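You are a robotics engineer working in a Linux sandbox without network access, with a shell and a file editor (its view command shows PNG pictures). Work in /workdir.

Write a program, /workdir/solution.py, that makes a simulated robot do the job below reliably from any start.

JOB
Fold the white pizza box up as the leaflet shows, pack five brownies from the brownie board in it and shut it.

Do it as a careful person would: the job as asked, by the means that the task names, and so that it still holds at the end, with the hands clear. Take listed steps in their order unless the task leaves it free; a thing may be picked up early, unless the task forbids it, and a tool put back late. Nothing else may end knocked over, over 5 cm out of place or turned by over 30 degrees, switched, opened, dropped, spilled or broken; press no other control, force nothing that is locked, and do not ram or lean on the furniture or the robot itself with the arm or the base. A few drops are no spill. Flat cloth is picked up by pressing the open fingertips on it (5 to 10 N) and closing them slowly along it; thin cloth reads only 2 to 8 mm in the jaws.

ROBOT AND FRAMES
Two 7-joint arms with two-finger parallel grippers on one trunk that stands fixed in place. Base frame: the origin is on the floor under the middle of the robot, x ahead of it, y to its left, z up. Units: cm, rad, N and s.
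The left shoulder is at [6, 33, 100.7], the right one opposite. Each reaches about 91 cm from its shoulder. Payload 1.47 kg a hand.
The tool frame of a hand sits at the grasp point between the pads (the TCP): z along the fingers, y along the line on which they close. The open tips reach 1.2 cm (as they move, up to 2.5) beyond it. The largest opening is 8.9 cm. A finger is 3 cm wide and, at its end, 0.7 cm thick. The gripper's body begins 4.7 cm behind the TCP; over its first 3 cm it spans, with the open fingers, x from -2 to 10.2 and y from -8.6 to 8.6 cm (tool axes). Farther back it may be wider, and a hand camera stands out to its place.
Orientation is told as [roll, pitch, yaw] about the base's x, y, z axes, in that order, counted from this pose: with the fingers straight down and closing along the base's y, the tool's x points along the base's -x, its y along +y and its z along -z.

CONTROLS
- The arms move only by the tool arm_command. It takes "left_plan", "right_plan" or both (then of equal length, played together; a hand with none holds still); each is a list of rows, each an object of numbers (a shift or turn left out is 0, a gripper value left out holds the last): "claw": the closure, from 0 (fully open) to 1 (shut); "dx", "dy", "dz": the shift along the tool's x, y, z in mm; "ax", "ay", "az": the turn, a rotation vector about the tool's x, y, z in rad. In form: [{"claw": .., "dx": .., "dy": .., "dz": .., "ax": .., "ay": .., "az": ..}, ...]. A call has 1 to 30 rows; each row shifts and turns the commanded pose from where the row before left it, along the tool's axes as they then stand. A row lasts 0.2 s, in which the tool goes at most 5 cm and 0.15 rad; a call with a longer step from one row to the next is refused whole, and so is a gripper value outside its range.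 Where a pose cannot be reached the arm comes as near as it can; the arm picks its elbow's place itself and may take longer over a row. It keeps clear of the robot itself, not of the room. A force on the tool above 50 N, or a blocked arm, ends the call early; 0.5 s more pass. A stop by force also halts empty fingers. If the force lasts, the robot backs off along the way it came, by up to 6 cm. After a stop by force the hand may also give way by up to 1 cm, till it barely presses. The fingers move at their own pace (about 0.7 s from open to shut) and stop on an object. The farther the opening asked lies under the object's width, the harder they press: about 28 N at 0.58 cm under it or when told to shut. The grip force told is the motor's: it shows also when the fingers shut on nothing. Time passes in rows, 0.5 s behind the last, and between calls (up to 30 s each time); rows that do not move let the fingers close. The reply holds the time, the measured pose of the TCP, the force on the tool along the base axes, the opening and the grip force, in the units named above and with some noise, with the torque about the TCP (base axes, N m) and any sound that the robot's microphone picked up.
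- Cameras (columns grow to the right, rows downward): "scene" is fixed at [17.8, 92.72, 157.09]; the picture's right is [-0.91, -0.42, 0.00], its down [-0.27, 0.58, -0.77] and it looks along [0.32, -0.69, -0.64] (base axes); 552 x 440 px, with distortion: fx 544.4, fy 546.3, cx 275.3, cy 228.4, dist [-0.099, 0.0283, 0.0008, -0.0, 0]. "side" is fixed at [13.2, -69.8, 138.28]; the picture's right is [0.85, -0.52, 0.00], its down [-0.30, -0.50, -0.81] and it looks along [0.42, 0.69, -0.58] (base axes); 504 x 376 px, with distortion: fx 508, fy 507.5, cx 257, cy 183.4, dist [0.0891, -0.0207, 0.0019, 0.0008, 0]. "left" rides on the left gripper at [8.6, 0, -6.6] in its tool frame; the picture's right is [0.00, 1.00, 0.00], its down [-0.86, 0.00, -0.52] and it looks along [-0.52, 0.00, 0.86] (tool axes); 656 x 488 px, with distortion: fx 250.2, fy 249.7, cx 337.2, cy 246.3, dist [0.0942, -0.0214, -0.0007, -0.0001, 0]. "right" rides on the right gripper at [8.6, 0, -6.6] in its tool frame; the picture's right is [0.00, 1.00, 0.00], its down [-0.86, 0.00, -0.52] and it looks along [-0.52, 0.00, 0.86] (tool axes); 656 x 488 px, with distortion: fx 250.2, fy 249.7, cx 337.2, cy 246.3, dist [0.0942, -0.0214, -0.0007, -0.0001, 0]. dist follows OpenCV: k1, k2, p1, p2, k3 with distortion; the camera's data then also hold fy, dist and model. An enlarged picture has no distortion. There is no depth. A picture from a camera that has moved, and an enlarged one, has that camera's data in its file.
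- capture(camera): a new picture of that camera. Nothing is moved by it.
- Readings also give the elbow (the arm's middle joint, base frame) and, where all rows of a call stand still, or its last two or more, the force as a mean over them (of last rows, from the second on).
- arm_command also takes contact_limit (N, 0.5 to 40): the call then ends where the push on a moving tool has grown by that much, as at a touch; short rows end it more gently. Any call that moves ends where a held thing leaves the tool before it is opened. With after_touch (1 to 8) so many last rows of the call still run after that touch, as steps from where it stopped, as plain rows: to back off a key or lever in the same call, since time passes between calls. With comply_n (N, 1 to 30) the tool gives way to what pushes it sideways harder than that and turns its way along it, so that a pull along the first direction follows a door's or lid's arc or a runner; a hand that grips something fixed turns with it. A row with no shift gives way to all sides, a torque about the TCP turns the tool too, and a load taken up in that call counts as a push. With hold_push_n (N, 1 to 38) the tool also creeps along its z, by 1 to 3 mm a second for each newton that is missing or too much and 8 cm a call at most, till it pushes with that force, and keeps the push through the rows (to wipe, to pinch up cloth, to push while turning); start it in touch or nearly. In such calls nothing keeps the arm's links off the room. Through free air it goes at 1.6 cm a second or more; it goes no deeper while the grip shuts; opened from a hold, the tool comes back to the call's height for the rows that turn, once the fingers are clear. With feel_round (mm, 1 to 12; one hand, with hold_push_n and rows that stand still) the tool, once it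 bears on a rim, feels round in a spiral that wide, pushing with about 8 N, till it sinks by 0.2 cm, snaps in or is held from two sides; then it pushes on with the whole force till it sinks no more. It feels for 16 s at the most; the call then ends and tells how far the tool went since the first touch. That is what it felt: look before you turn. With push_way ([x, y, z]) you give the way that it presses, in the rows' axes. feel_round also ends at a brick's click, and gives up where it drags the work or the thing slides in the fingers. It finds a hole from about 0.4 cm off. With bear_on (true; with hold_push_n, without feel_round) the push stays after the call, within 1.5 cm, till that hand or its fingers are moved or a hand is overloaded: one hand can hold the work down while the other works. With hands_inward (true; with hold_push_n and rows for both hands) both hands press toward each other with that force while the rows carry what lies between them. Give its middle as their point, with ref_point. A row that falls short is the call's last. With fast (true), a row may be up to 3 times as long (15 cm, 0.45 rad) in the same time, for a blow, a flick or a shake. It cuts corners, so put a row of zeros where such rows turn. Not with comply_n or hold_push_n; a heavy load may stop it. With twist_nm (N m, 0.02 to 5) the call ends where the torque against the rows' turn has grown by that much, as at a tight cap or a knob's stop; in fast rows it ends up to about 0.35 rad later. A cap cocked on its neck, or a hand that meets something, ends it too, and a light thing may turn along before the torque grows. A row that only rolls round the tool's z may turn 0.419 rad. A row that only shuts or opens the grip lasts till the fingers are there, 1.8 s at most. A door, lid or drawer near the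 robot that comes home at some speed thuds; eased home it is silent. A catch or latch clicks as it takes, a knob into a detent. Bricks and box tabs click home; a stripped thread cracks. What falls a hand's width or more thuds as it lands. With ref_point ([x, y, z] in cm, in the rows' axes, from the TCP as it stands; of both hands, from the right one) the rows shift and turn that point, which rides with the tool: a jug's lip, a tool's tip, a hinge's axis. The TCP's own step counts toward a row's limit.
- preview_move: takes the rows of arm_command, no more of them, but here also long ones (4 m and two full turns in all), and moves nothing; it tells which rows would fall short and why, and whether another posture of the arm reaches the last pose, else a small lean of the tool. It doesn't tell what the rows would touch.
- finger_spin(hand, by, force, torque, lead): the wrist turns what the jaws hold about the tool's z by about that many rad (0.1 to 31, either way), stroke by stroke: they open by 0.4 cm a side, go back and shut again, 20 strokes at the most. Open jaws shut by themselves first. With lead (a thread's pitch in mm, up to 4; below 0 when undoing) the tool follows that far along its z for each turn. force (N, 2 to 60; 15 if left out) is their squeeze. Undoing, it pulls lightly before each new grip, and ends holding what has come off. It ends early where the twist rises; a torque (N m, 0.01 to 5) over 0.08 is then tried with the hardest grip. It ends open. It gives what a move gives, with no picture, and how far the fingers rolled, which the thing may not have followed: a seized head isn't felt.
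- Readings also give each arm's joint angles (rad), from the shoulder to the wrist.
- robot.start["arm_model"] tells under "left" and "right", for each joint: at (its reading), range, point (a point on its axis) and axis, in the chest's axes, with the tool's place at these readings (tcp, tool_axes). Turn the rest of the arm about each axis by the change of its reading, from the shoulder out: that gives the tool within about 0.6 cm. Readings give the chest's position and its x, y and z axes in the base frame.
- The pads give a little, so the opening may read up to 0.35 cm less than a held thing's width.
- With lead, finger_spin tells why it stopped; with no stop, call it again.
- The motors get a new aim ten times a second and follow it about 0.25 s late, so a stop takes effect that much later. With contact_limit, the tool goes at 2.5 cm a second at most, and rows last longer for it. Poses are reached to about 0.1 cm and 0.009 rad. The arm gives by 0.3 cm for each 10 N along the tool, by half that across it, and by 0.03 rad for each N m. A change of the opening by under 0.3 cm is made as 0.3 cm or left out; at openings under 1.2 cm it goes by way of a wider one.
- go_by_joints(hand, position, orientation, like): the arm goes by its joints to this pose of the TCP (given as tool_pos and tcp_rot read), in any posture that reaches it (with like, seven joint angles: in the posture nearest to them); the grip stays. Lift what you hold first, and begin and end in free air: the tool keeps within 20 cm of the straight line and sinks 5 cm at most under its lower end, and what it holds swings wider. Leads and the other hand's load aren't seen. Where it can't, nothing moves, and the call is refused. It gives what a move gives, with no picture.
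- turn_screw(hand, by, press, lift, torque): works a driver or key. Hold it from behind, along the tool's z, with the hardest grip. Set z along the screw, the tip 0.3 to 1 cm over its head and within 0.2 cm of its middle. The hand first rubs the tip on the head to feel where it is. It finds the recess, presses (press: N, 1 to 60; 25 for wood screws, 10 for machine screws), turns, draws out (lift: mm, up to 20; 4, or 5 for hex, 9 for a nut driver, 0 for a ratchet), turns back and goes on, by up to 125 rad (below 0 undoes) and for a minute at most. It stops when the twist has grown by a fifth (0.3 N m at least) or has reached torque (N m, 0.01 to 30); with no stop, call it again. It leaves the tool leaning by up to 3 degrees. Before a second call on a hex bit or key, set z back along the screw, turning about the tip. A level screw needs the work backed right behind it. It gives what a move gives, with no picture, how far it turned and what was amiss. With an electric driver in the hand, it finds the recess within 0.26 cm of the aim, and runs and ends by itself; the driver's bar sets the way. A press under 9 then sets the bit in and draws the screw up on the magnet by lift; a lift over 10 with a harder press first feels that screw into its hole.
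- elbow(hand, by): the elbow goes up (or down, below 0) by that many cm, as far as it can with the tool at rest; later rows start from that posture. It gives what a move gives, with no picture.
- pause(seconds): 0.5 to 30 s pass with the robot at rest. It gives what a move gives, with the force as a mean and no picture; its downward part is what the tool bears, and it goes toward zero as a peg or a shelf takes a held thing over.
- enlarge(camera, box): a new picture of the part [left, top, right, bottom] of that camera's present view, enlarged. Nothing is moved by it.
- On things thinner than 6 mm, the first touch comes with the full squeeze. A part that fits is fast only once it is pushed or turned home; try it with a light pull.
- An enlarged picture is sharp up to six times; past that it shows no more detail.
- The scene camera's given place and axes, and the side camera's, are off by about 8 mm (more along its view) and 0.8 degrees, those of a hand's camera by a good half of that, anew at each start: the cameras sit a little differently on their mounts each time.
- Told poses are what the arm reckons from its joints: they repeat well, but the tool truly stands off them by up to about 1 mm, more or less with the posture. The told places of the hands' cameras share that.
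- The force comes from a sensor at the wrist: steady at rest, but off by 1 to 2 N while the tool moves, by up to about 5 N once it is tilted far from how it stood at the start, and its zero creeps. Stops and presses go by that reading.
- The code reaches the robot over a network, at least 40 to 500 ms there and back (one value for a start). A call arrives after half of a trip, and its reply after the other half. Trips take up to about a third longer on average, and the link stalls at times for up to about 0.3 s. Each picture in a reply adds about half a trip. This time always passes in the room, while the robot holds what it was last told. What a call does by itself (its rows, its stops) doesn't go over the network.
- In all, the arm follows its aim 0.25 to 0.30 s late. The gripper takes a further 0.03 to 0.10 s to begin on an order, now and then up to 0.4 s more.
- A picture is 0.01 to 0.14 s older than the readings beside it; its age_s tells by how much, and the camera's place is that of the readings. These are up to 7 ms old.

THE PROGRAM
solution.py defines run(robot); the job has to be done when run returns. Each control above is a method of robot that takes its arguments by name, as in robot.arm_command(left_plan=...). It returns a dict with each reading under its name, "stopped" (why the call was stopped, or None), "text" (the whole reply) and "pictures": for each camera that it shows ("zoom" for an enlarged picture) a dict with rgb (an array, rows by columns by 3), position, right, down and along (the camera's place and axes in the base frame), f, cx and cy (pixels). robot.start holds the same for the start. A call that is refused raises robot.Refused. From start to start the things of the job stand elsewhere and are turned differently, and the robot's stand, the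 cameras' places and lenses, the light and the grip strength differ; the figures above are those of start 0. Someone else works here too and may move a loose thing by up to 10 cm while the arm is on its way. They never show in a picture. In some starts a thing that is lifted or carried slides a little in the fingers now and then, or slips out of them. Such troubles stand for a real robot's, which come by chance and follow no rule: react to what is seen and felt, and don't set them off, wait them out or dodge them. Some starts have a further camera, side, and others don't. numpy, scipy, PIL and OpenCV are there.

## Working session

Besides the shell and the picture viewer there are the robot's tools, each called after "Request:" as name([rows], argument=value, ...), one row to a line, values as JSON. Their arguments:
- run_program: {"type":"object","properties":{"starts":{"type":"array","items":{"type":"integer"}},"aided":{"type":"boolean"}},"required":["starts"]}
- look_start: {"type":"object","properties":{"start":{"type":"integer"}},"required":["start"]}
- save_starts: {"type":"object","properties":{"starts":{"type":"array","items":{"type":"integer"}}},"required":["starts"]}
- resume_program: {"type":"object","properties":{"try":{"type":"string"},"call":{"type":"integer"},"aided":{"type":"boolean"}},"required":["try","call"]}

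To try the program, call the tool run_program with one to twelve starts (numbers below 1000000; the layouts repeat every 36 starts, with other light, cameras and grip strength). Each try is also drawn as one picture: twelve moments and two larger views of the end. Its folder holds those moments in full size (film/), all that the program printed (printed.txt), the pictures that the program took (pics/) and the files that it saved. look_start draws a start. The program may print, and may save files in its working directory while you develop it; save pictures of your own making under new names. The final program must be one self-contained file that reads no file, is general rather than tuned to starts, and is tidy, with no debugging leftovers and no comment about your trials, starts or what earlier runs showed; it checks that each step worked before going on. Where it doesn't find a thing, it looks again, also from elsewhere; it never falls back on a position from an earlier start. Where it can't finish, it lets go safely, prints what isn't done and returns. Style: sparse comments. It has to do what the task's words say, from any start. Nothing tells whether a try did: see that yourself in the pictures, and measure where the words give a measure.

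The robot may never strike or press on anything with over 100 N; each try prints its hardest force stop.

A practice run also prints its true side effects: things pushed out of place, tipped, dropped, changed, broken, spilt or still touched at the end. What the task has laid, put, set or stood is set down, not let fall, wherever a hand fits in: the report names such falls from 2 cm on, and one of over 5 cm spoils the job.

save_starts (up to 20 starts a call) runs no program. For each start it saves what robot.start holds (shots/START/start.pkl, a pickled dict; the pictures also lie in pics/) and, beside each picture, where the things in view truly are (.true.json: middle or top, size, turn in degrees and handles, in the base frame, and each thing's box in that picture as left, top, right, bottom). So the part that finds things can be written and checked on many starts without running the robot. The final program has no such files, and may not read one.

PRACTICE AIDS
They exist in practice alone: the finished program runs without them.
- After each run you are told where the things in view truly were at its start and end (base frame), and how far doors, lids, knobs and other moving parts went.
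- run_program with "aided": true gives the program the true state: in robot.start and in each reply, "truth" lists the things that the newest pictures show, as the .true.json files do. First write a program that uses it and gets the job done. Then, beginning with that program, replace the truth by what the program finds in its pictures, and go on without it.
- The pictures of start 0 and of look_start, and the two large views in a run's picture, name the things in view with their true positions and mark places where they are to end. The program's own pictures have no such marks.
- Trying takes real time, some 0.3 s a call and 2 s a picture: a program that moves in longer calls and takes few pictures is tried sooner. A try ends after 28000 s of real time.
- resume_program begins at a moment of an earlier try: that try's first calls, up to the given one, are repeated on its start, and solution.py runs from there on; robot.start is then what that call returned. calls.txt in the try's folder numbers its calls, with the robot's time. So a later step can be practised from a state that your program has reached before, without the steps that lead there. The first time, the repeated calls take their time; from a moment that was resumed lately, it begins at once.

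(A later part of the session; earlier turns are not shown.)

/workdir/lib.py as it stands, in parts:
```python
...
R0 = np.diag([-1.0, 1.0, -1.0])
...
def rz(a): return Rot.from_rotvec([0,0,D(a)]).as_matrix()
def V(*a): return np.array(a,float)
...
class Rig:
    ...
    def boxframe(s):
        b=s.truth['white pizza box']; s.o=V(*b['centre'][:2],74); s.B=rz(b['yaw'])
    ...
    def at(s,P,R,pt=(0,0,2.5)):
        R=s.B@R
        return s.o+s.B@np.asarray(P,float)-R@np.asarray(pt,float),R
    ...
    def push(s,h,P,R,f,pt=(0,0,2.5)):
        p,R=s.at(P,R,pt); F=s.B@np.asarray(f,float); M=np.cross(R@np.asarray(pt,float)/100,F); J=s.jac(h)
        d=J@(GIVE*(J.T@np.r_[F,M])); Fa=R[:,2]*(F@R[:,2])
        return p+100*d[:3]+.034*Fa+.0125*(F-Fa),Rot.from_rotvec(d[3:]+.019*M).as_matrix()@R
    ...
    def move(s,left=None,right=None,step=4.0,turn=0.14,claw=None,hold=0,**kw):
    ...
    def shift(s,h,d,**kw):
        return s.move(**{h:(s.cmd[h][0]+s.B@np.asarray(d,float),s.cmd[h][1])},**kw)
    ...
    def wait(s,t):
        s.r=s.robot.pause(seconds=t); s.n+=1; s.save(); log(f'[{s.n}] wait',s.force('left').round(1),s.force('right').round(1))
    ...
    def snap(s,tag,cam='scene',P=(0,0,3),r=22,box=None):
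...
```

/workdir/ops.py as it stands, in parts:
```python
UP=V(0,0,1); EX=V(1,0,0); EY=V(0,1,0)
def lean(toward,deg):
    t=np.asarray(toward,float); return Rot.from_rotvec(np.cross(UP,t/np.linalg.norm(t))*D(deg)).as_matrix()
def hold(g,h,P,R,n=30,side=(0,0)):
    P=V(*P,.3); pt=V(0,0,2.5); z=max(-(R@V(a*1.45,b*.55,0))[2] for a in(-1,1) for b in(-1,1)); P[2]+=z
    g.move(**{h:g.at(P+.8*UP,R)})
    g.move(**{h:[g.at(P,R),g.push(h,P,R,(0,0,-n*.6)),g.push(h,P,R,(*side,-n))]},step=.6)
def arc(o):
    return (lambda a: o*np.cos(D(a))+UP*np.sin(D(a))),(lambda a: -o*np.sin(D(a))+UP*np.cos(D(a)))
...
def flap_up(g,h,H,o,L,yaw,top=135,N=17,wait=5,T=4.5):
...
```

View /workdir/v/a.png

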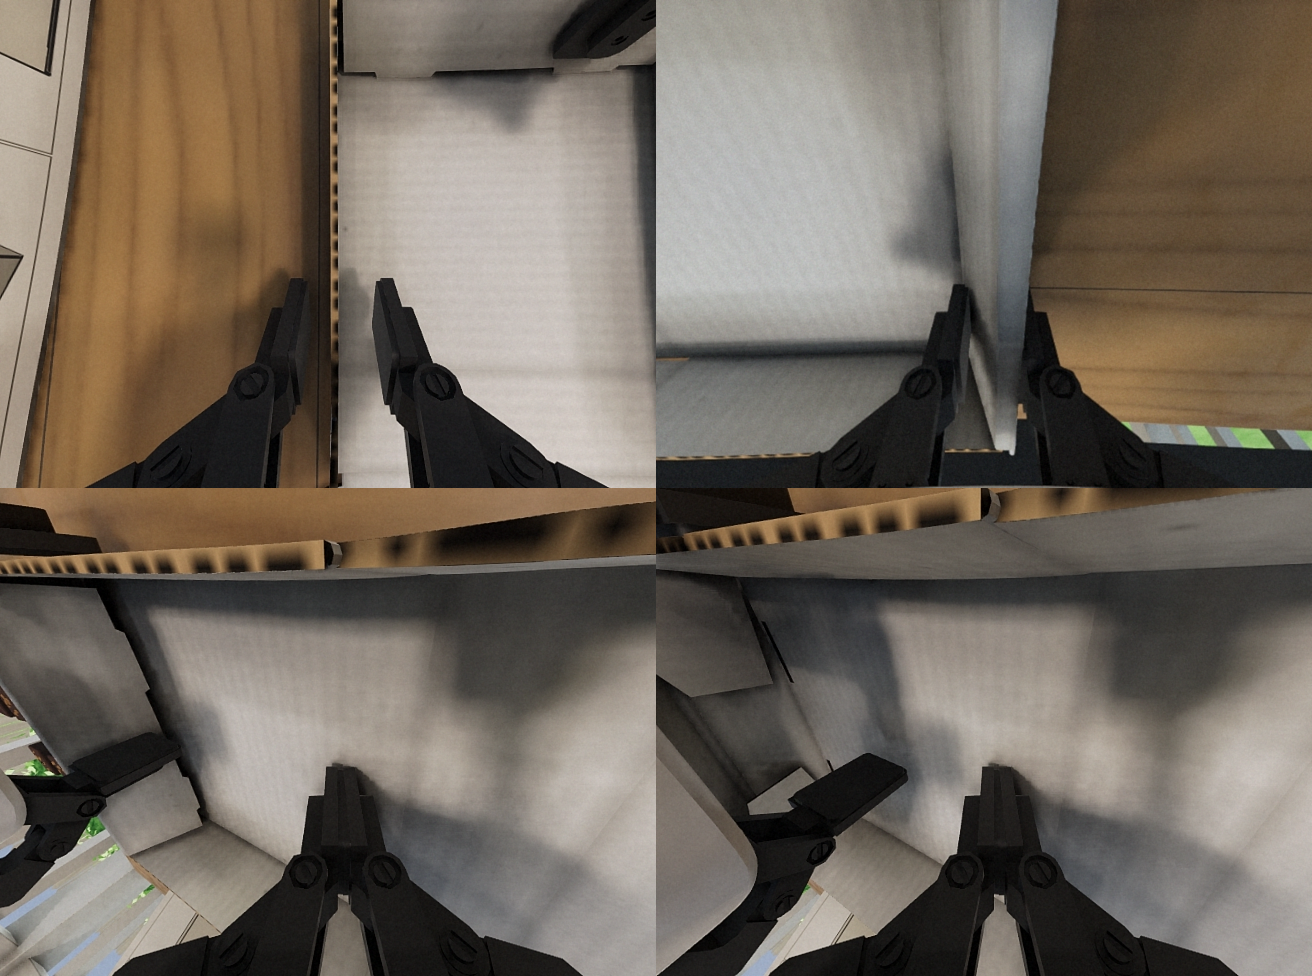

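```bash
cd /workdir && ls && cat lib.py && cat ops.py && cat e.py && cat B && cat L
```

```text
B
L
__pycache__
cam.py
e.py
e_keep.py
fitk.py
lib.py
ops.py
pics
runs
shots
show.py
solution.py
start0
tr.py
v
Joint 7 limit: yaw (rz(yaw)@R0) must be in ~[30,330] right, ~[-40,300] left (unwrapped, positive!); yaw180: camera to +x; yaw 90: camera to -y; yaw 270: camera to +y.
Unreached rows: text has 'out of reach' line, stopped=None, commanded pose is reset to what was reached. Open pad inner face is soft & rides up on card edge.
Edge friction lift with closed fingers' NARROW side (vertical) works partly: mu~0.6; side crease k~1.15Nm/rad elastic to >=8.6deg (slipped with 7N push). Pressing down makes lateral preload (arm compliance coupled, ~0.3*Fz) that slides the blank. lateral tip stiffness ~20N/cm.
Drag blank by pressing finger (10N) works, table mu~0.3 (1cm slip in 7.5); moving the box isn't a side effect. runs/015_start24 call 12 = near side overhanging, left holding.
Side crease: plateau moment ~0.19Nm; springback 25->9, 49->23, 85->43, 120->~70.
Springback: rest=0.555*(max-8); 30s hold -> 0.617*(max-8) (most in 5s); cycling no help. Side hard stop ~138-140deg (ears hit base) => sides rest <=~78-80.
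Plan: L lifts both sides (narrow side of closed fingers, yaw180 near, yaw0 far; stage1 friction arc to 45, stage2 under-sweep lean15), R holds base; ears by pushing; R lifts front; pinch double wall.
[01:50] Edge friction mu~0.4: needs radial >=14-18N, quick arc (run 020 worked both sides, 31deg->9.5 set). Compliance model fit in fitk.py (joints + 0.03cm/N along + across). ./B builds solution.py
import numpy as np, cv2, pickle
from scipy.spatial.transform import Rotation as Rot

R0 = np.diag([-1.0, 1.0, -1.0])
D = np.radians
def rot_of(rpy): return Rot.from_euler('xyz', rpy).as_matrix() @ R0
def rpy_of(R): return Rot.from_matrix(R @ R0.T).as_euler('xyz')
def rx(a): return Rot.from_rotvec([D(a),0,0]).as_matrix()
def ry(a): return Rot.from_rotvec([0,D(a),0]).as_matrix()
def rz(a): return Rot.from_rotvec([0,0,D(a)]).as_matrix()
def V(*a): return np.array(a,float)
def tip_z(w): return 2.5+1.13*(np.sqrt(30.25-(w/2-1)**2)-5.41)
def split(R):
    z=R[:,2]; ax=np.cross([0,0,-1.],z); n=np.linalg.norm(ax)
    t=ax/n*np.arctan2(n,-z[2]) if n>1e-9 else np.zeros(3)
    F=Rot.from_rotvec(-t).as_matrix()@R@R0.T
    return V(t[0],t[1],(np.arctan2(F[1,0],F[0,0])+D(30))%(2*np.pi)-D(30))
def join(v): return Rot.from_rotvec([v[0],v[1],0]).as_matrix()@Rot.from_rotvec([0,0,v[2]]).as_matrix()@R0
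def project(c,P):
    d=np.asarray(P,float)-c['position']
    z=d@c['along']; z=np.where(z>1e-3,z,1e-3)
    x=d@c['right']/z;y=d@c['down']/z
    if 'dist' in c:
        k1,k2,p1,p2,k3=c['dist']; r2=np.minimum(x*x+y*y,3.5)
        g=1+k1*r2+k2*r2**2+k3*r2**3
        x,y=x*g+2*p1*x*y+p2*(r2+2*x*x),y*g+p1*(r2+2*y*y)+2*p2*x*y
    return np.stack([c['cx']+c['f']*x,c['cy']+c.get('fy',c['f'])*y],-1)
GIVE=V(.68,.56,1.64,1.5,2.1,1.5,2.8)*1e-3
def log(*a):
    with open('log.txt','a') as f: print(*a,file=f)
def angles(T): return ' '.join(sorted(f"{''.join(w[0] for w in t['name'][16:].split()) if t['name'][16:]!='lid' else 'lid'}={t['now']:.0f}" for t in T or [] if 'now' in t and abs(t['now'])>0.5))
class Rig:
    def __init__(s,robot):
        s.robot=robot; s.r=robot.start; s.cmd={}; s.cams=dict(robot.start.get('pictures',{})); s.truth={}; s.n=0
        s.note(robot.start)
        for h in ('left','right'): s.cmd[h]=s.pose(h)
        s.o=V(0,0,74); s.B=np.eye(3); s.model=robot.start.get('arm_model')
        if RESUME: s.n,s.cmd,s.o,s.B,s.model=pickle.loads(RESUME)
    def note(s,r):
        for t in r.get('truth',[]) or []: s.truth[t['name'].replace('white pizza box ','')]=t
    def boxframe(s):
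        b=s.truth['white pizza box']; s.o=V(*b['centre'][:2],74); s.B=rz(b['yaw'])
    def pose(s,h): return np.array(s.r[h+'_tool_pos'],float),rot_of(s.r[h+'_tcp_rot'])
    def force(s,h): return s.B.T@np.array(s.r[h+'_force'])
    def at(s,P,R,pt=(0,0,2.5)):
        R=s.B@R
        return s.o+s.B@np.asarray(P,float)-R@np.asarray(pt,float),R
    def jac(s,h):
        m=s.model[h]; R=np.eye(3); t=np.zeros(3); A=[]; P=[]
        for a,p,q0,q in zip(m['axis'],m['point'],m['at'],s.r[h+'_joint angles']):
            a=R@a/np.linalg.norm(a); p=R@p+t; A.append(a); P.append(p)
            Q=Rot.from_rotvec(a*(q-q0)).as_matrix(); R=Q@R; t=Q@(t-p)+p
        return np.vstack([np.cross(A,(R@m['tcp']+t-np.array(P))/100).T,np.array(A).T])
    def push(s,h,P,R,f,pt=(0,0,2.5)):
        p,R=s.at(P,R,pt); F=s.B@np.asarray(f,float); M=np.cross(R@np.asarray(pt,float)/100,F); J=s.jac(h)
        d=J@(GIVE*(J.T@np.r_[F,M])); Fa=R[:,2]*(F@R[:,2])
        return p+100*d[:3]+.034*Fa+.0125*(F-Fa),Rot.from_rotvec(d[3:]+.019*M).as_matrix()@R
    def where(s,h,pt=(0,0,2.5)):
        p,R=s.pose(h); return s.B.T@(p+R@np.asarray(pt,float)-s.o)
    def move(s,left=None,right=None,step=4.0,turn=0.14,claw=None,hold=0,**kw):
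        way={h:(w if isinstance(w,list) else [w]) for h,w in (('left',left),('right',right)) if w is not None}
        m=max(len(w) for w in way.values())
        path={h:[s.cmd[h]] for h in way}; cl={h:{} for h in way}
        for i in range(m):
            tg={h:w[min(i,len(w)-1)] for h,w in way.items()}
            ab={h:(split(path[h][-1][1]),split(tg[h][1])) for h in way}
            n=int(max(1,*[np.ceil(np.linalg.norm(tg[h][0]-path[h][-1][0])/step-1e-6) for h in way],*[np.ceil(1.03*np.linalg.norm(b-a)/turn) for a,b in ab.values()]))
            for h in way:
                a,b=ab[h]; p=path[h][-1][0]
                if len(tg[h])>2: cl[h][len(path[h])-1]=1-tg[h][2]/8.9
                path[h]+=[(p+(tg[h][0]-p)*k/n,join(a+(b-a)*k/n)) for k in range(1,n+1)]
        rows={}
        for h in way:
            path[h]+=[path[h][-1]]*hold
            rows[h]=[dict(zip(('dx','dy','dz','ax','ay','az'),map(float,[*(A.T@(q-p)*10).round(4),*Rot.from_matrix(A.T@B).as_rotvec().round(6)]))) for (p,A),(q,B) in zip(path[h],path[h][1:])]
            if claw and h in claw: rows[h][0]['claw']=claw[h]
            for k,c in cl[h].items(): rows[h][k]['claw']=float(np.clip(c,0,1))
        n=len(rows[next(iter(way))])
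        for i in range(0,n,30):
            s.r=s.robot.arm_command(**{h+'_plan':v[i:i+30] for h,v in rows.items()},**kw); s.n+=1
            if s.r['stopped']: break
        for h in way:
            s.cmd[h]=path[h][-1]
            if s.r['stopped'] and "row's line" in s.r['stopped']:
                P=np.array([p for p,_ in path[h]]); q=s.pose(h)[0]; d=P[1:]-P[:-1]
                t=np.clip(((q-P[:-1])*d).sum(1)/((d*d).sum(1)+1e-12),0,1); C=P[:-1]+d*t[:,None]; k=np.argmin(np.linalg.norm(C-q,axis=1))
                a,b=split(path[h][k][1]),split(path[h][k+1][1]); s.cmd[h]=(C[k],join(a+(b-a)*t[k]))
            elif s.r['stopped'] or 'hold_push_n' in kw or 'comply_n' in kw: s.cmd[h]=s.pose(h)
            with open('data.pkl','ab') as f: pickle.dump((h,s.cmd[h],s.pose(h),s.r[h+'_joint angles'],s.r[h+'_force'],s.r[h+'_moment'],hold,s.r['stopped']),f)
        s.log(way,{h:path[h][-1] for h in way}); s.save()
        if 'out of reach' in s.r['text']: raise RuntimeError('reach')
        return s.r['stopped']
    def shift(s,h,d,**kw):
        return s.move(**{h:(s.cmd[h][0]+s.B@np.asarray(d,float),s.cmd[h][1])},**kw)
    def save(s):
        with open('state.pkl','ab') as f: pickle.dump((s.n,s.cmd,s.o,s.B,s.model),f)
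    def log(s,way,cur):
        log(f"[{s.n}] t={s.r['time']}",*[f"{h[0]}: tip {s.where(h).round(2)} F {s.force(h).round(1)} w {s.r[h+'_width']}" for h in way],(s.r['stopped'] or '')[:70],angles(s.r.get('truth')),*[l[:400] for l in s.r['text'].split('\n') if not (l.startswith(('time:','chest ','left_','right_','stopped in')) or 'joints allow' in l)])
    def grip(s,h,w,rows=1):
        s.r=s.robot.arm_command(**{h+'_plan':[{'claw':float(1-w/8.9)}]*rows}); s.n+=1
    def wait(s,t):
        s.r=s.robot.pause(seconds=t); s.n+=1; s.save(); log(f'[{s.n}] wait',s.force('left').round(1),s.force('right').round(1))
    def press(s,h,n,rows=5,**kw):
        return s.move(**{h:s.cmd[h]},hold=rows,hold_push_n=n,**kw)
    def snap(s,tag,cam='scene',P=(0,0,3),r=22,box=None):
        c=s.cams.get(cam)
        if cam in ('scene','side') and c is not None:
            W=s.o+s.B@np.asarray(P,float); u=project(c,W); k=c['f']*r/np.linalg.norm(W-c['position'])
            H,Wd=c['rgb'].shape[:2]
            q=s.robot.enlarge(camera=cam,box=[int(max(0,u[0]-k)),int(max(0,u[1]-k*.78)),int(min(Wd,u[0]+k)),int(min(H,u[1]+k*.78))]); im=q['pictures']['zoom']['rgb']
        elif box is not None:
            q=s.robot.enlarge(camera=cam,box=box); im=q['pictures']['zoom']['rgb'][::-1,::-1]
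        else:
            q=s.robot.capture(camera=cam); im=q['pictures'][cam]['rgb']; s.cams[cam]=q['pictures'][cam]
            if cam in ('scene','side'): s.n+=1; return s.snap(tag,cam,P,r)
        s.n+=1; s.note(q); s.save()
        cv2.imwrite(f'snap_{s.n:03d}_{tag}.png',np.ascontiguousarray(im[:,:,::-1]))
        T=q.get('truth') or []
        log(f'[{s.n}] SNAP',tag,angles(T),[(t['centre'],t['yaw'],t['tilt']) for t in T if t['name']=='white pizza box'])
UP=V(0,0,1); EX=V(1,0,0); EY=V(0,1,0)
def lean(toward,deg):
    t=np.asarray(toward,float); return Rot.from_rotvec(np.cross(UP,t/np.linalg.norm(t))*D(deg)).as_matrix()
def hold(g,h,P,R,n=30,side=(0,0)):
    P=V(*P,.3); pt=V(0,0,2.5); z=max(-(R@V(a*1.45,b*.55,0))[2] for a in(-1,1) for b in(-1,1)); P[2]+=z
    g.move(**{h:g.at(P+.8*UP,R)})
    g.move(**{h:[g.at(P,R),g.push(h,P,R,(0,0,-n*.6)),g.push(h,P,R,(*side,-n))]},step=.6)
def arc(o):
    return (lambda a: o*np.cos(D(a))+UP*np.sin(D(a))),(lambda a: -o*np.sin(D(a))+UP*np.cos(D(a)))
def catch(g,h,H,o,L,R,pt,N):
    E=H+o*L; E[2]=0
    g.move(**{h:[g.at(E+o*.8+UP*7,R,pt),g.at(E+o*.8+UP*.7,R,pt)]},hold=1); F0=g.force(h)
    g.move(**{h:[g.at(E+o*.6-UP*.05,R,pt),g.push(h,E,R,-o*N*.5-UP*2,pt),g.push(h,E,R,-o*N-UP*2,pt)]},step=.5)
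    for i in range(3):
        F=g.force(h)-F0; w=g.where(h,pt); f=F@o
        log('  edge',w.round(2),F.round(1))
        if abs(f-N)<2.5 and (F[2]>.8 or w[2]<0) and F[2]<5: break
        E=E+o*((w-E)@o); E[2]+=(F[2]-2)*.03 if F[2]>.8 else -max(w[2],0)-.05
        g.move(**{h:g.push(h,E,R,-o*N-UP*2,pt)},step=.5)
    return (w-E)@o+(E-H)@o-L,E[2]
def flap_up(g,h,H,o,L,yaw,top=135,N=17,wait=5,T=4.5):
    H=V(*H,.15); o=V(*o,0); R=rz(yaw)@R0; u,n=arc(o)
    pt=V(-1.45*np.sign(R[:,0]@o),0,2.5)
    d,dz=catch(g,h,H,o,L,R,pt,N); H=H+o*d
    def C(a):
        if a<=90:
            s=np.interp(a,[36,75],[0,.9]); k=np.interp(a,[24,36,48,60,75,90],[N,.85*N,2.2*T,1.55*T,1.2*T,T])
            f=-k*u(a)+T*n(a) if a<30 else -k*o
            return g.push(h,H+u(a)*L-n(a)*.15-UP*(s-dz*(1-a/90)),R,f,pt)
        return g.push(h,H+u(a)*(L-.9)-n(a)*.15,R,T*n(a),pt)
    g.move(**{h:[C(a) for a in (12,24,36,48,60,75,90,*np.linspace(90,top,5)[1:]) if a<=top]},step=5)
    g.wait(wait)
    if top<90:
        g.move(**{h:g.at(H+u(top)*L+o*2.5-UP*.8,R,pt)}); return
    P=lambda a: g.at(H+u(a)*(L-.9)-n(a)*.15,R,pt)
    g.move(**{h:[P(a) for a in np.linspace(top,60,5)[1:]]+[g.at(H+u(60)*L+o*.7+UP*5,R,pt)]})
def ear_in(g,h,sx,sy,yaw,sig=85,top=145,wait=4):
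    R=rz(yaw)@R0; w=EX*sx*np.cos(D(sig))+UP*np.sin(D(sig)); m=-EX*sx*np.sin(D(sig))+UP*np.cos(D(sig))
    H=V(sx*9.15,sy*9.33,.15)+w*3.6
    def C(b,gap=0):
        e=sy*EY*np.cos(D(b))+m*np.sin(D(b)); k=-sy*EY*np.sin(D(b))+m*np.cos(D(b))
        P=H+3.6*e-k*(.15+gap+1.45*abs(k@R[:,0])+1.1*abs(k@R[:,1])); P[2]=max(P[2]-.7,2.6); return P
    g.move(**{h:[g.at(C(0,1.)+UP*5,R),g.at(C(0,1.),R)]})
    g.move(**{h:[g.at(C(b),R) for b in np.linspace(0,top,11)]},step=2)
    g.wait(wait)
    g.move(**{h:[g.at(C(top-25),R),g.at(C(top-50),R),g.at(C(top-50)+UP*6,R)]})


def side_pose(g,sx,y,yaw,tilt,sig,up=0):
    R=lean(EX*sx,90-sig)@lean(EY*np.sign(tilt),abs(tilt))@rz(yaw)@R0
    return g.at(V(sx*9.15,y,.15+up)+(EX*sx*np.cos(D(sig))+UP*np.sin(D(sig)))*2.8,R)
def pinch_side(g,h,sx,y,yaw,tilt,sig=85):
    a=(g,sx,y,yaw,tilt)
    g.move(**{h:[(*side_pose(*a,80,7),4),side_pose(*a,80)]})
    g.move(**{h:(*side_pose(*a,sig),0)},hold=3)
    return a
def unpinch(g,h,a,sig=85):
    g.move(**{h:[(*side_pose(*a,sig),4)]},hold=2); g.move(**{h:side_pose(*a,sig,7)})
def roll_pose(g,y,z,xo,lead=0,sx=-1):
    tau=np.degrees(np.arcsin(np.clip((z-3.4)/8.9,0,1))); psi=sx*np.degrees(np.arcsin(lead/8.9/np.cos(D(tau))))
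    R=rz(psi)@lean(EX*sx,tau)@rz(90)@R0; k=np.sign(R[0,1]*sx)
    pin=R@V(0,-k*4.6,1.2); out=min(sx*(R@V(a,k*4.45,1.2))[0] for a in(-1.4,1.4))
    return g.at((sx*(xo-out),y-pin[1],z-pin[2]),R,(0,0,0))
def roll_front(g,a):
    h='right'; A=lambda *b: roll_pose(g,*b)
    g.move(right=[(*A(-22.8,3,11.3),8.9),A(-22.8,.3,11.3)],hold=2)
    g.move(right=[A(y-1.45,z,11.3,l) for y,z,l in((-20.1,.3,0),(-19.7,.9,0),(-19.06,2.6,0),(-17.84,4.6,.5),(-16.08,6.5,1.5),(-13.9,7.9,2.2),(-11.6,8.5,2.8),(-9.2,8.6,3))],step=1.2)
    g.move(right=A(-10.6,8.6,9.3,3),left=side_pose(*a,89),step=1)
    g.snap('f90',cam=h)
    for grp in (((-9,8.6,3),),((-7.35,7.7,2),),((-6,6.5,1),(-5,5.6,0)),((-4,3.5,0),),((-4.6,2.6,0),(-5.4,2.,0)),((-6.4,1.5,0),),((-7.2,1.4,0),),((-7.6,1.4,0),)):
        if g.move(**{h:[A(y,z,9.3,l) for y,z,l in grp]},step=1,contact_limit=25): break
        if grp[0][1] in(3.5,1.5): g.snap('roll',cam=h)
def run(robot):
    np.set_printoptions(suppress=True,linewidth=200)
    g=Rig(robot); a=(g,1,5,90,35)
    unpinch(g,'left',a,89); g.boxframe()
    LH=lean((0,1,0),30)@rz(0)@R0
    g.move(left=(*g.at((0,3.5,10),LH),0))
    hold(g,'left',(0,3.5),LH,35,(0,5))
    R=rz(90)@R0; k=np.sign(R[0,1]); pt=V(1.45,k*4.7,1.2)
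    def A(y,z,f=0,up=0): return g.push('right',(0,y,z),R,(0,-f,up),pt)
    g.move(right=[A(-5.9,2.5,2,-3),A(-6.6,1.4,3,-2),A(-6.9,.8,4,-1)],step=1)
    for y,z,f in ((-7.4,1.,9),(-7.8,1.2,12),(-8.2,1.4,15),(-8.6,1.6,17),(-8.85,1.7,19),(-8.85,1.5,10)):
        g.move(right=A(y,z,f,f*.35))
    g.snap('end',cam='left')
    g.move(right=A(-7,1.5)); g.move(right=A(-4,1.5))
    g.snap('end',cam='left')
#!/usr/bin/env python3
# ./B [run call]  builds solution.py (experiment), optionally with the rig state of a run's call inlined
import sys,pickle,glob,os,time
os.chdir('/workdir'); res=None
if len(sys.argv)>2:
    f=open(glob.glob('runs/'+sys.argv[1]+'*/state.pkl')[0],'rb')
    while True:
        try: st=pickle.load(f)
        except EOFError: break
        if st[0]<=int(sys.argv[2]): res=(int(sys.argv[2]),)+st[1:]
    res=pickle.dumps(res)
src=f'RESUME={res!r}\n'+''.join(open(x).read() for x in ('lib.py','ops.py','e.py'))
compile(src,'s','exec'); open('solution.py','w').write(src); print(time.ctime())
#!/bin/bash
d=$(ls -dt /workdir/runs/* | head -1); f=$(find $d -name log.txt); cat $f
```

```bash
cd /workdir && ls runs && ls runs/027_start24 && cat runs/027_start24/log.txt | head -40; cat show.py; nproc; free -g
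```

```text
003_start0
004_start24
005_start24
006_start24
007_start24
008_start24
009_start24
010_start24
011_start24
012_start24
013_start24
014_start24
015_start24
016_start24
017_start24
018_start24
019_start24
020_start24
021_start24
022_start24
023_start24
024_start24
025_start24
026_start24
027_start24
calls.txt
data.pkl
film
film.png
log.txt
pics
printed.txt
snap_078_end.png
snap_081_end.png
solution.py
state.pkl
[66] t=133.2 l: tip [9.05 5.16 2.98] F [ 1.7  0.  -1.1] w 4.0  fw=90 iw=32 lfe=90 ls=90 rbe=-1 rfe=90 rs=89 wt=84
[67] t=134.4 l: tip [9.09 5.15 9.96] F [ 1.6  0.1 -1.5] w 4.0  fw=90 iw=32 lfe=90 ls=90 rbe=-1 rfe=90 rs=89 wt=84
[68] t=137.5 l: tip [-0.13  3.56  9.99] F [ 1.2 -0.1 -1.3] w 0.0  fw=90 iw=32 lbe=1 lfe=90 ls=89 rfe=90 rs=89 wt=86
[69] t=138.9 l: tip [-0.08  3.7   1.32] F [ 1.5  0.  -0.8] w 0.0  fw=90 iw=32 lbe=1 lfe=90 ls=89 rbe=-1 rs=89 wt=87
[70] t=140.9 l: tip [-0.16  3.66  0.28] F [ 2.  -5.3 32.3] w 0.0  fw=90 iw=32 lbe=1 lfe=90 ls=89 rbe=-1 rs=89 wt=87
[71] t=142.6 r: tip [-4.75 -5.7  -0.49] F [0.  2.8 3.4] w 8.99  fw=90 iw=60 lbe=1 lfe=90 ls=90 rfe=90 rs=90 wt=98
[72] t=143.5 r: tip [-4.87 -5.93 -0.24] F [-2.  10.3 -0.1] w 8.9  fw=89 iw=64 lbe=1 lfe=90 ls=90 rfe=90 rs=90 wt=96
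[73] t=144.3 r: tip [-5.05 -6.06 -0.06] F [-3.2 16.6 -2.6] w 8.8  fw=89 iw=64 lbe=1 lfe=90 ls=90 rfe=90 rs=90 wt=96
[74] t=145.3 r: tip [-5.02 -6.05  0.18] F [-0.4  1.5  1.5] w 8.9 stopped in row 1 (left hand): the force on the tool passed its limit a fw=88 iw=58 lbe=1 lfe=90 ls=90 rbe=-1 rs=90 wt=94 stops so far: 1, the hardest at 50 N
[75] t=146.2 r: tip [-4.14 -8.53  0.43] F [-0.3  2.9  0.6] w 8.9  fw=89 iw=62 lbe=1 lfe=90 ls=90 rbe=-1 rfe=90 wt=94 stops so far: 1, the hardest at 50 N
[76] t=147.3 r: tip [-4.11 -8.92  0.56] F [-0.6  3.4  0.6] w 8.9  fw=89 iw=62 lbe=1 lfe=90 ls=90 rbe=-1 rfe=90 wt=94 stops so far: 1, the hardest at 50 N
[77] t=148.1 r: tip [-4.38 -8.29  0.3 ] F [0.1 2.2 0.7] w 8.9  fw=88 iw=57 lbe=1 lfe=90 ls=90 rbe=-1 rfe=90 wt=93 stops so far: 1, the hardest at 50 N
[78] SNAP end fw=88 iw=57 lbe=1 lfe=90 ls=90 rbe=-1 rs=90 wt=93 [([52.3, 6.3, 74.1], 1.0, 0)]
[79] t=149.3 r: tip [-4.63 -5.74  0.11] F [-0.3  0.1 -0.3] w 8.9  fw=52 iw=33 lbe=1 lfe=85 ls=84 rbe=-1 rs=78 wt=54 stops so far: 1, the hardest at 50 N
[80] t=150.2 r: tip [-4.62 -2.76  0.11] F [-0.7 -0.1  0.2] w 8.9  fw=52 iw=33 lbe=1 lfe=84 ls=85 rbe=-1 rs=78 wt=54 stops so far: 1, the hardest at 50 N
[81] SNAP end fw=52 iw=33 lbe=1 lfe=84 ls=85 rbe=-1 rs=78 wt=54 [([52.3, 6.4, 74.1], 1.0, 0)]
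import sys,glob,cv2,numpy as np,os
d=sorted(glob.glob('runs/*'),key=os.path.getmtime)[-1] if len(sys.argv)<2 or sys.argv[1]=='-' else glob.glob('runs/'+sys.argv[1]+'*')[0]
fs=sorted(glob.glob(d+'/**/snap_*.png',recursive=True))
if len(sys.argv)>2: fs=[fs[int(i)] for i in sys.argv[2].split(',')] if ':' not in sys.argv[2] else eval('fs['+sys.argv[2]+']')
W=int(sys.argv[3]) if len(sys.argv)>3 else 400; H=int(W*.78); nc=min(len(fs),1600//W)
ims=[]
for f in fs:
    im=cv2.resize(cv2.imread(f),(W,H),interpolation=cv2.INTER_AREA); cv2.putText(im,os.path.basename(f)[5:-4],(3,14),0,0.5,(0,0,255),1); ims.append(im)
while len(ims)%nc: ims.append(ims[0]*0)
cv2.imwrite('v/a.png',np.vstack([np.hstack(ims[i:i+nc]) for i in range(0,len(ims),nc)]))
print(d,len(fs))
2
               total        used        free      shared  buff/cache   available
Mem:               3           0           3           0           0           3
Swap:              0           0           0
```

View /workdir/start0/pics/000_scene.png

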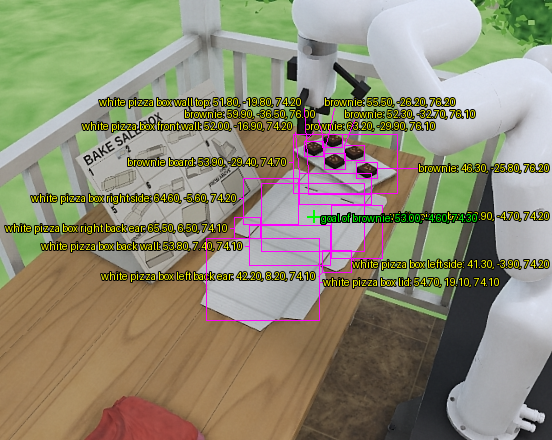

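```bash
cd /workdir && tail -5 runs/022_start24/log.txt | cut -c1-220; grep -n "^\[4[4-9]\]\|^\[5[0-4]\]" runs/022_start24/log.txt runs/024_start24/log.txt | cut -c1-220
cat >> ops.py <<'EOF'
def front_up(g,h,x=0,N=9,top=89):
    H=V(x,-9.66,.15); o=-EY; R=rz(90)@R0; u,n=arc(o); pt=V(1.45*np.sign(R[1,0]),0,2.5)
    g.move(**{h:[g.at(H+o*9.5+UP*7,R,pt),g.at(H+o*9+UP*.3,R,pt)]})
    def C(a):
        k=np.interp(a,[12,24,36,48,60,75,90],[N,N,7,5.5,4.5,3.7,3.3]); f=-k*u(a)+3.2*n(a) if a<30 else -k*o
        P=H+u(a)*5.9-n(a)*.15; P[2]=max(P[2]-np.interp(a,[24,75],[0,1.6]),.3)
        return g.push(h,P,R,f,pt)
    g.move(**{h:[g.at(H+o*6.2+UP*.15,R,pt),g.push(h,H+o*5.92+UP*.15,R,-o*N,pt)]},step=1.5)
    g.move(**{h:[C(a) for a in (12,24,36)]},step=5)
    g.move(**{h:[C(a) for a in (48,60,75,top)]},step=5)
    g.wait(3)
    g.move(**{h:[g.at(H+o*5.5+UP*3.5,R,pt),g.at(H+o*6+UP*10,R,pt)]})
EOF
cat > e.py <<'EOF'
def run(robot):
    np.set_printoptions(suppress=True,linewidth=200)
    g=Rig(robot); g.snap('s'); g.boxframe()
    g.shift('left',(0,0,8))
    LH=lean((0,1,0),40)@rz(0)@R0
    g.move(left=(*g.at((0,-11.8,9),LH),0))
    hold(g,'left',(0,-11.8),LH,33,(0,-6))
    flap_up(g,'right',(0,-15.43),(0,-1),4.97,90,top=128,wait=2)
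    g.snap('iw',P=(0,-12,3),r=16)
    g.shift('left',(0,1,7))
    LH=lean((0,1,0),30)@rz(0)@R0
    g.move(left=(*g.at((0,-1,7),LH),0))
    hold(g,'left',(0,-1),LH,28,(0,-3))
    front_up(g,'right')
    g.snap('fw',P=(0,-12,3),r=16)
EOF
./B 022 46
```

```text
[63] t=108.6 r: tip [-0.13 -7.36  1.28] err [-0.13 -0.08 -0.12] 0.2 F [ 0.1  0.2 -0.5] w 0.0 
[64] SNAP roll {'front wall': 2.1, 'left front ear': 84.4, 'right front ear': 80.7, 'wall top': -1.3, 'left back ear': 0.7, 'right back ear': -1.1, 'inner wall': -0.9, 'left side': 78.0} [([51.8, 9.4, 74.1], 0.0, 0)]
[65] t=109.6 r: tip [-0.11 -7.71  1.28] err [-0.11 -0.03 -0.12] 0.2 F [ 0.1  0.2 -0.5] w 0.0 
[66] SNAP roll {'front wall': 2.1, 'left front ear': 84.4, 'right front ear': 80.7, 'wall top': -1.3, 'left back ear': 0.7, 'right back ear': -1.1, 'inner wall': -0.9, 'left side': 78.0} [([51.8, 9.4, 74.1], 0.0, 0)]
[68] SNAP end {'front wall': 2.1, 'left front ear': 84.4, 'right front ear': 80.7, 'wall top': -1.3, 'left back ear': 0.7, 'right back ear': -1.1, 'inner wall': -0.9, 'left side': 78.0} [([51.8, 9.4, 74.1], 0.0, 0)]
runs/022_start24/log.txt:22:[44] t=90.4 l: tip [-0.12  7.1   9.99] err [-0.13  0.1  -0.02] 0.2 F [ 1.4  0.1 -1.1] w 0.0 r: tip [ -0.08 -20.05   9.88] err [-0.08 -0.05 -0.12] 0.1 F [ 0.2  0.5 -0.5] w 0.0 
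runs/022_start24/log.txt:23:[45] t=91.9 l: tip [-0.18  7.12  1.29] err [-0.18  0.12 -0.09] 0.0 F [ 1.6  0.1 -1.1] w 0.0 
runs/022_start24/log.txt:24:[46] t=93.7 l: tip [-0.12  7.22  0.3 ] err [0.45 0.05 1.14] 1.2 F [ 3.3  0.6 21.3] w 0.0 
runs/022_start24/log.txt:25:[47] t=95.2 r: tip [ -0.14 -22.66   0.62] err [-0.14 -0.06 -0.08] 0.1 F [ 0.1  0.2 -0.3] w 0.0 
runs/022_start24/log.txt:26:[48] t=96.8 r: tip [ -0.17 -21.89  -0.05] err [-0.02 -0.75 -0.08] 0.9 F [ 0.  -9.9  2.6] w 0.0 
runs/022_start24/log.txt:28:[49] t=98.9 r: tip [ -0.14 -11.17   9.58] err [-0.12 -0.03 -0.11] 0.3 F [ 0.1  0.2 -0.4] w 0.0 
runs/022_start24/log.txt:29:[50] SNAP f90 {'left back ear': 0.7, 'right back ear': -1.1, 'left front ear': 84.4, 'right front ear': 80.7, 'front wall': 2.1, 'wall top': -1.3, 'left side': 78.0, 'right side': 78.4} [([51.
runs/022_start24/log.txt:30:[51] t=100.4 r: tip [-0.06 -9.2   9.04] err [-0.06 -0.12 -0.16] 0.2 F [ 0.   0.2 -0.3] w 0.0 
runs/022_start24/log.txt:31:[52] SNAP roll {'left back ear': 0.7, 'right back ear': -1.1, 'left front ear': 84.4, 'right front ear': 80.7, 'front wall': 2.1, 'wall top': -1.3, 'left side': 78.0, 'right side': 78.4} [([51
runs/022_start24/log.txt:32:[53] t=101.8 r: tip [-0.15 -7.43  7.62] err [-0.15  0.   -0.08] 0.2 F [ 0.2  0.1 -0.5] w 0.0 
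runs/022_start24/log.txt:33:[54] SNAP roll {'left front ear': 84.4, 'right front ear': 80.7, 'left back ear': 0.7, 'right back ear': -1.1, 'front wall': 2.1, 'wall top': -1.3, 'left side': 78.0, 'right side': 78.4} [([51
runs/024_start24/log.txt:1:[47] t=95.8 l: tip [ -0.09 -12.6    7.98] F [ 2.   0.1 -1. ] w 0.0 r: tip [ -0.13 -23.05   7.89] F [ 0.1  0.3 -0.4] w 0.0  lfe=84 ls=78 rfe=81 rs=78
runs/024_start24/log.txt:2:[48] t=97.0 l: tip [ -0.13 -12.68   1.35] F [ 1.5 -0.2 -1.2] w 0.0  lfe=84 ls=78 rfe=81 rs=78
runs/024_start24/log.txt:3:[49] t=99.0 l: tip [ -0.1  -12.66   0.28] F [ 1.1  4.4 30.8] w 0.0  lfe=84 ls=78 rfe=81 rs=78
runs/024_start24/log.txt:4:[50] t=100.5 r: tip [ -0.16 -22.72   0.61] F [ 0.1 -0.1 -0.3] w 0.0  lfe=84 ls=78 rfe=81 rs=78
runs/024_start24/log.txt:5:[51] t=102.6 r: tip [ -0.16 -21.9   -0.04] F [ -0.2 -16.8   2.4] w 0.0  lfe=84 ls=78 rfe=81 rs=78
runs/024_start24/log.txt:7:[52] t=104.2 r: tip [ -0.1  -19.81   4.11] F [-1.  -6.7  3.2] w 0.0  iw=34 lfe=84 ls=78 rfe=81 rs=78 wt=21
runs/024_start24/log.txt:8:[53] wait [ 1.2  5.  30.7] [-0.8 -6.2  3. ]
runs/024_start24/log.txt:9:[54] t=108.5 r: tip [ -0.08 -22.59   3.38] F [ 0.   0.3 -0.4] w 0.0  iw=15 lfe=84 ls=78 rfe=81 rs=78 wt=6
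Tue Dec 29 02:31:46 2026
```

Request:
resume_program(try="022_start24", call=46, aided=true)

```text
start 24: the program ran to its end; ended at 127 s after 23 calls; force stops 1, the hardest at 50 N; side effects: sale box is still touched; picture: runs/028_start24/film.png
truly, at the start (base frame, cm): white pizza box middle [52.1, 10.0, 74.1], turned 0.0 degrees; brownie middle [64.8, -31.1, 75.9], turned 97.0 degrees; white pizza box inside top [52.1, 10.1, 74.3], turned 0.0 degrees; brownie middle [63.6, -23.8, 75.9], turned 105.0 degrees; brownie middle [56.5, -32.5, 75.9], turned 96.0 degrees; brownie middle [47.5, -30.3, 75.9], turned 100.0 degrees; brownie middle [55.2, -25.2, 75.9], turned 102.0 degrees; white pizza box left side middle [40.4, 9.9, 74.1], turned to 0.0 degrees (shut 90.0, open 0.0); white pizza box left back ear middle [40.4, 22.1, 74.1], turned to 0.0 degrees (shut 90.0, open 0.0); white pizza box left front ear middle [40.5, -2.3, 74.1], turned to -0.0 degrees (shut 90.0, open 0.0); white pizza box back wall middle [52.1, 22.2, 74.1], turned to -0.0 degrees (shut 90.0, open 0.0); white pizza box front wall middle [52.2, -2.3, 74.1], turned to -0.0 degrees (shut 90.0, open 0.0); white pizza box wall top middle [52.2, -5.1, 74.1], turned to -0.0 degrees (shut 90.0, open 0.0); white pizza box right side middle [63.8, 10.0, 74.1], turned to 0.0 degrees (shut 90.0, open 0.0); white pizza box inner wall middle [52.2, -8.0, 74.1], turned to 0.0 degrees (shut 90.0, open 0.0); white pizza box right back ear middle [63.8, 22.2, 74.1], turned to 0.0 degrees (shut 90.0, open 0.0)
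truly, at the end (base frame, cm): white pizza box middle [51.3, 10.0, 74.1], turned 0.0 degrees; brownie middle [64.8, -31.1, 75.9], turned 97.0 degrees; white pizza box inside top [51.3, 10.2, 74.3], turned 0.0 degrees; brownie middle [63.6, -23.8, 75.9], turned 105.0 degrees; brownie middle [56.5, -32.5, 75.9], turned 96.0 degrees; brownie middle [47.5, -30.3, 75.9], turned 100.0 degrees; brownie middle [55.2, -25.2, 75.9], turned 102.0 degrees; white pizza box inner wall middle [51.3, -4.8, 79.0], turned to 64.6 degrees (shut 90.0, open 0.0); white pizza box right side middle [61.0, 10.1, 76.7], turned to 78.3 degrees (shut 90.0, open 0.0); white pizza box left side middle [41.6, 10.0, 76.7], turned to 77.9 degrees (shut 90.0, open 0.0); white pizza box wall top middle [51.3, -4.6, 76.3], turned to 4.4 degrees (shut 90.0, open 0.0); white pizza box right front ear middle [58.2, 0.2, 77.2], turned to 80.6 degrees (shut 90.0, open 0.0); white pizza box left front ear middle [44.5, 0.4, 77.3], turned to 84.4 degrees (shut 90.0, open 0.0); white pizza box front wall middle [51.3, -2.0, 75.2], turned to 23.1 degrees (shut 90.0, open 0.0); white pizza box back wall middle [51.3, 22.3, 74.1], turned to 0.0 degrees (shut 90.0, open 0.0); white pizza box right back ear middle [61.0, 22.2, 76.6], turned to -1.1 degrees (shut 90.0, open 0.0)
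truly, parts that move: white pizza box left side turns from 90 (shut) to 0 (open) degrees: 0 at the start, 0 to 78 on the way, 77.9 at the end; white pizza box left back ear turns from 90 (shut) to 0 (open) degrees: 0 at the start, 0 to 0.7 on the way, 0.7 at the end; white pizza box left front ear turns from 90 (shut) to 0 (open) degrees: -0 at the start, -0 to 84.4 on the way, 84.4 at the end; white pizza box back wall turns from 90 (shut) to 0 (open) degrees: -0 at the start, -0 to -0 on the way, 0 at the end; white pizza box front wall turns from 90 (shut) to 0 (open) degrees: -0 at the start, -0 to 37.4 on the way, 23.1 at the end; white pizza box wall top turns from 90 (shut) to 0 (open) degrees: -0 at the start, -0 to 15.2 on the way, 4.4 at the end; white pizza box right side turns from 90 (shut) to 0 (open) degrees: 0 at the start, 0 to 78.4 on the way, 78.3 at the end; white pizza box inner wall turns from 90 (shut) to 0 (open) degrees: 0 at the start, -0.1 to 117.4 on the way, 64.6 at the end
```

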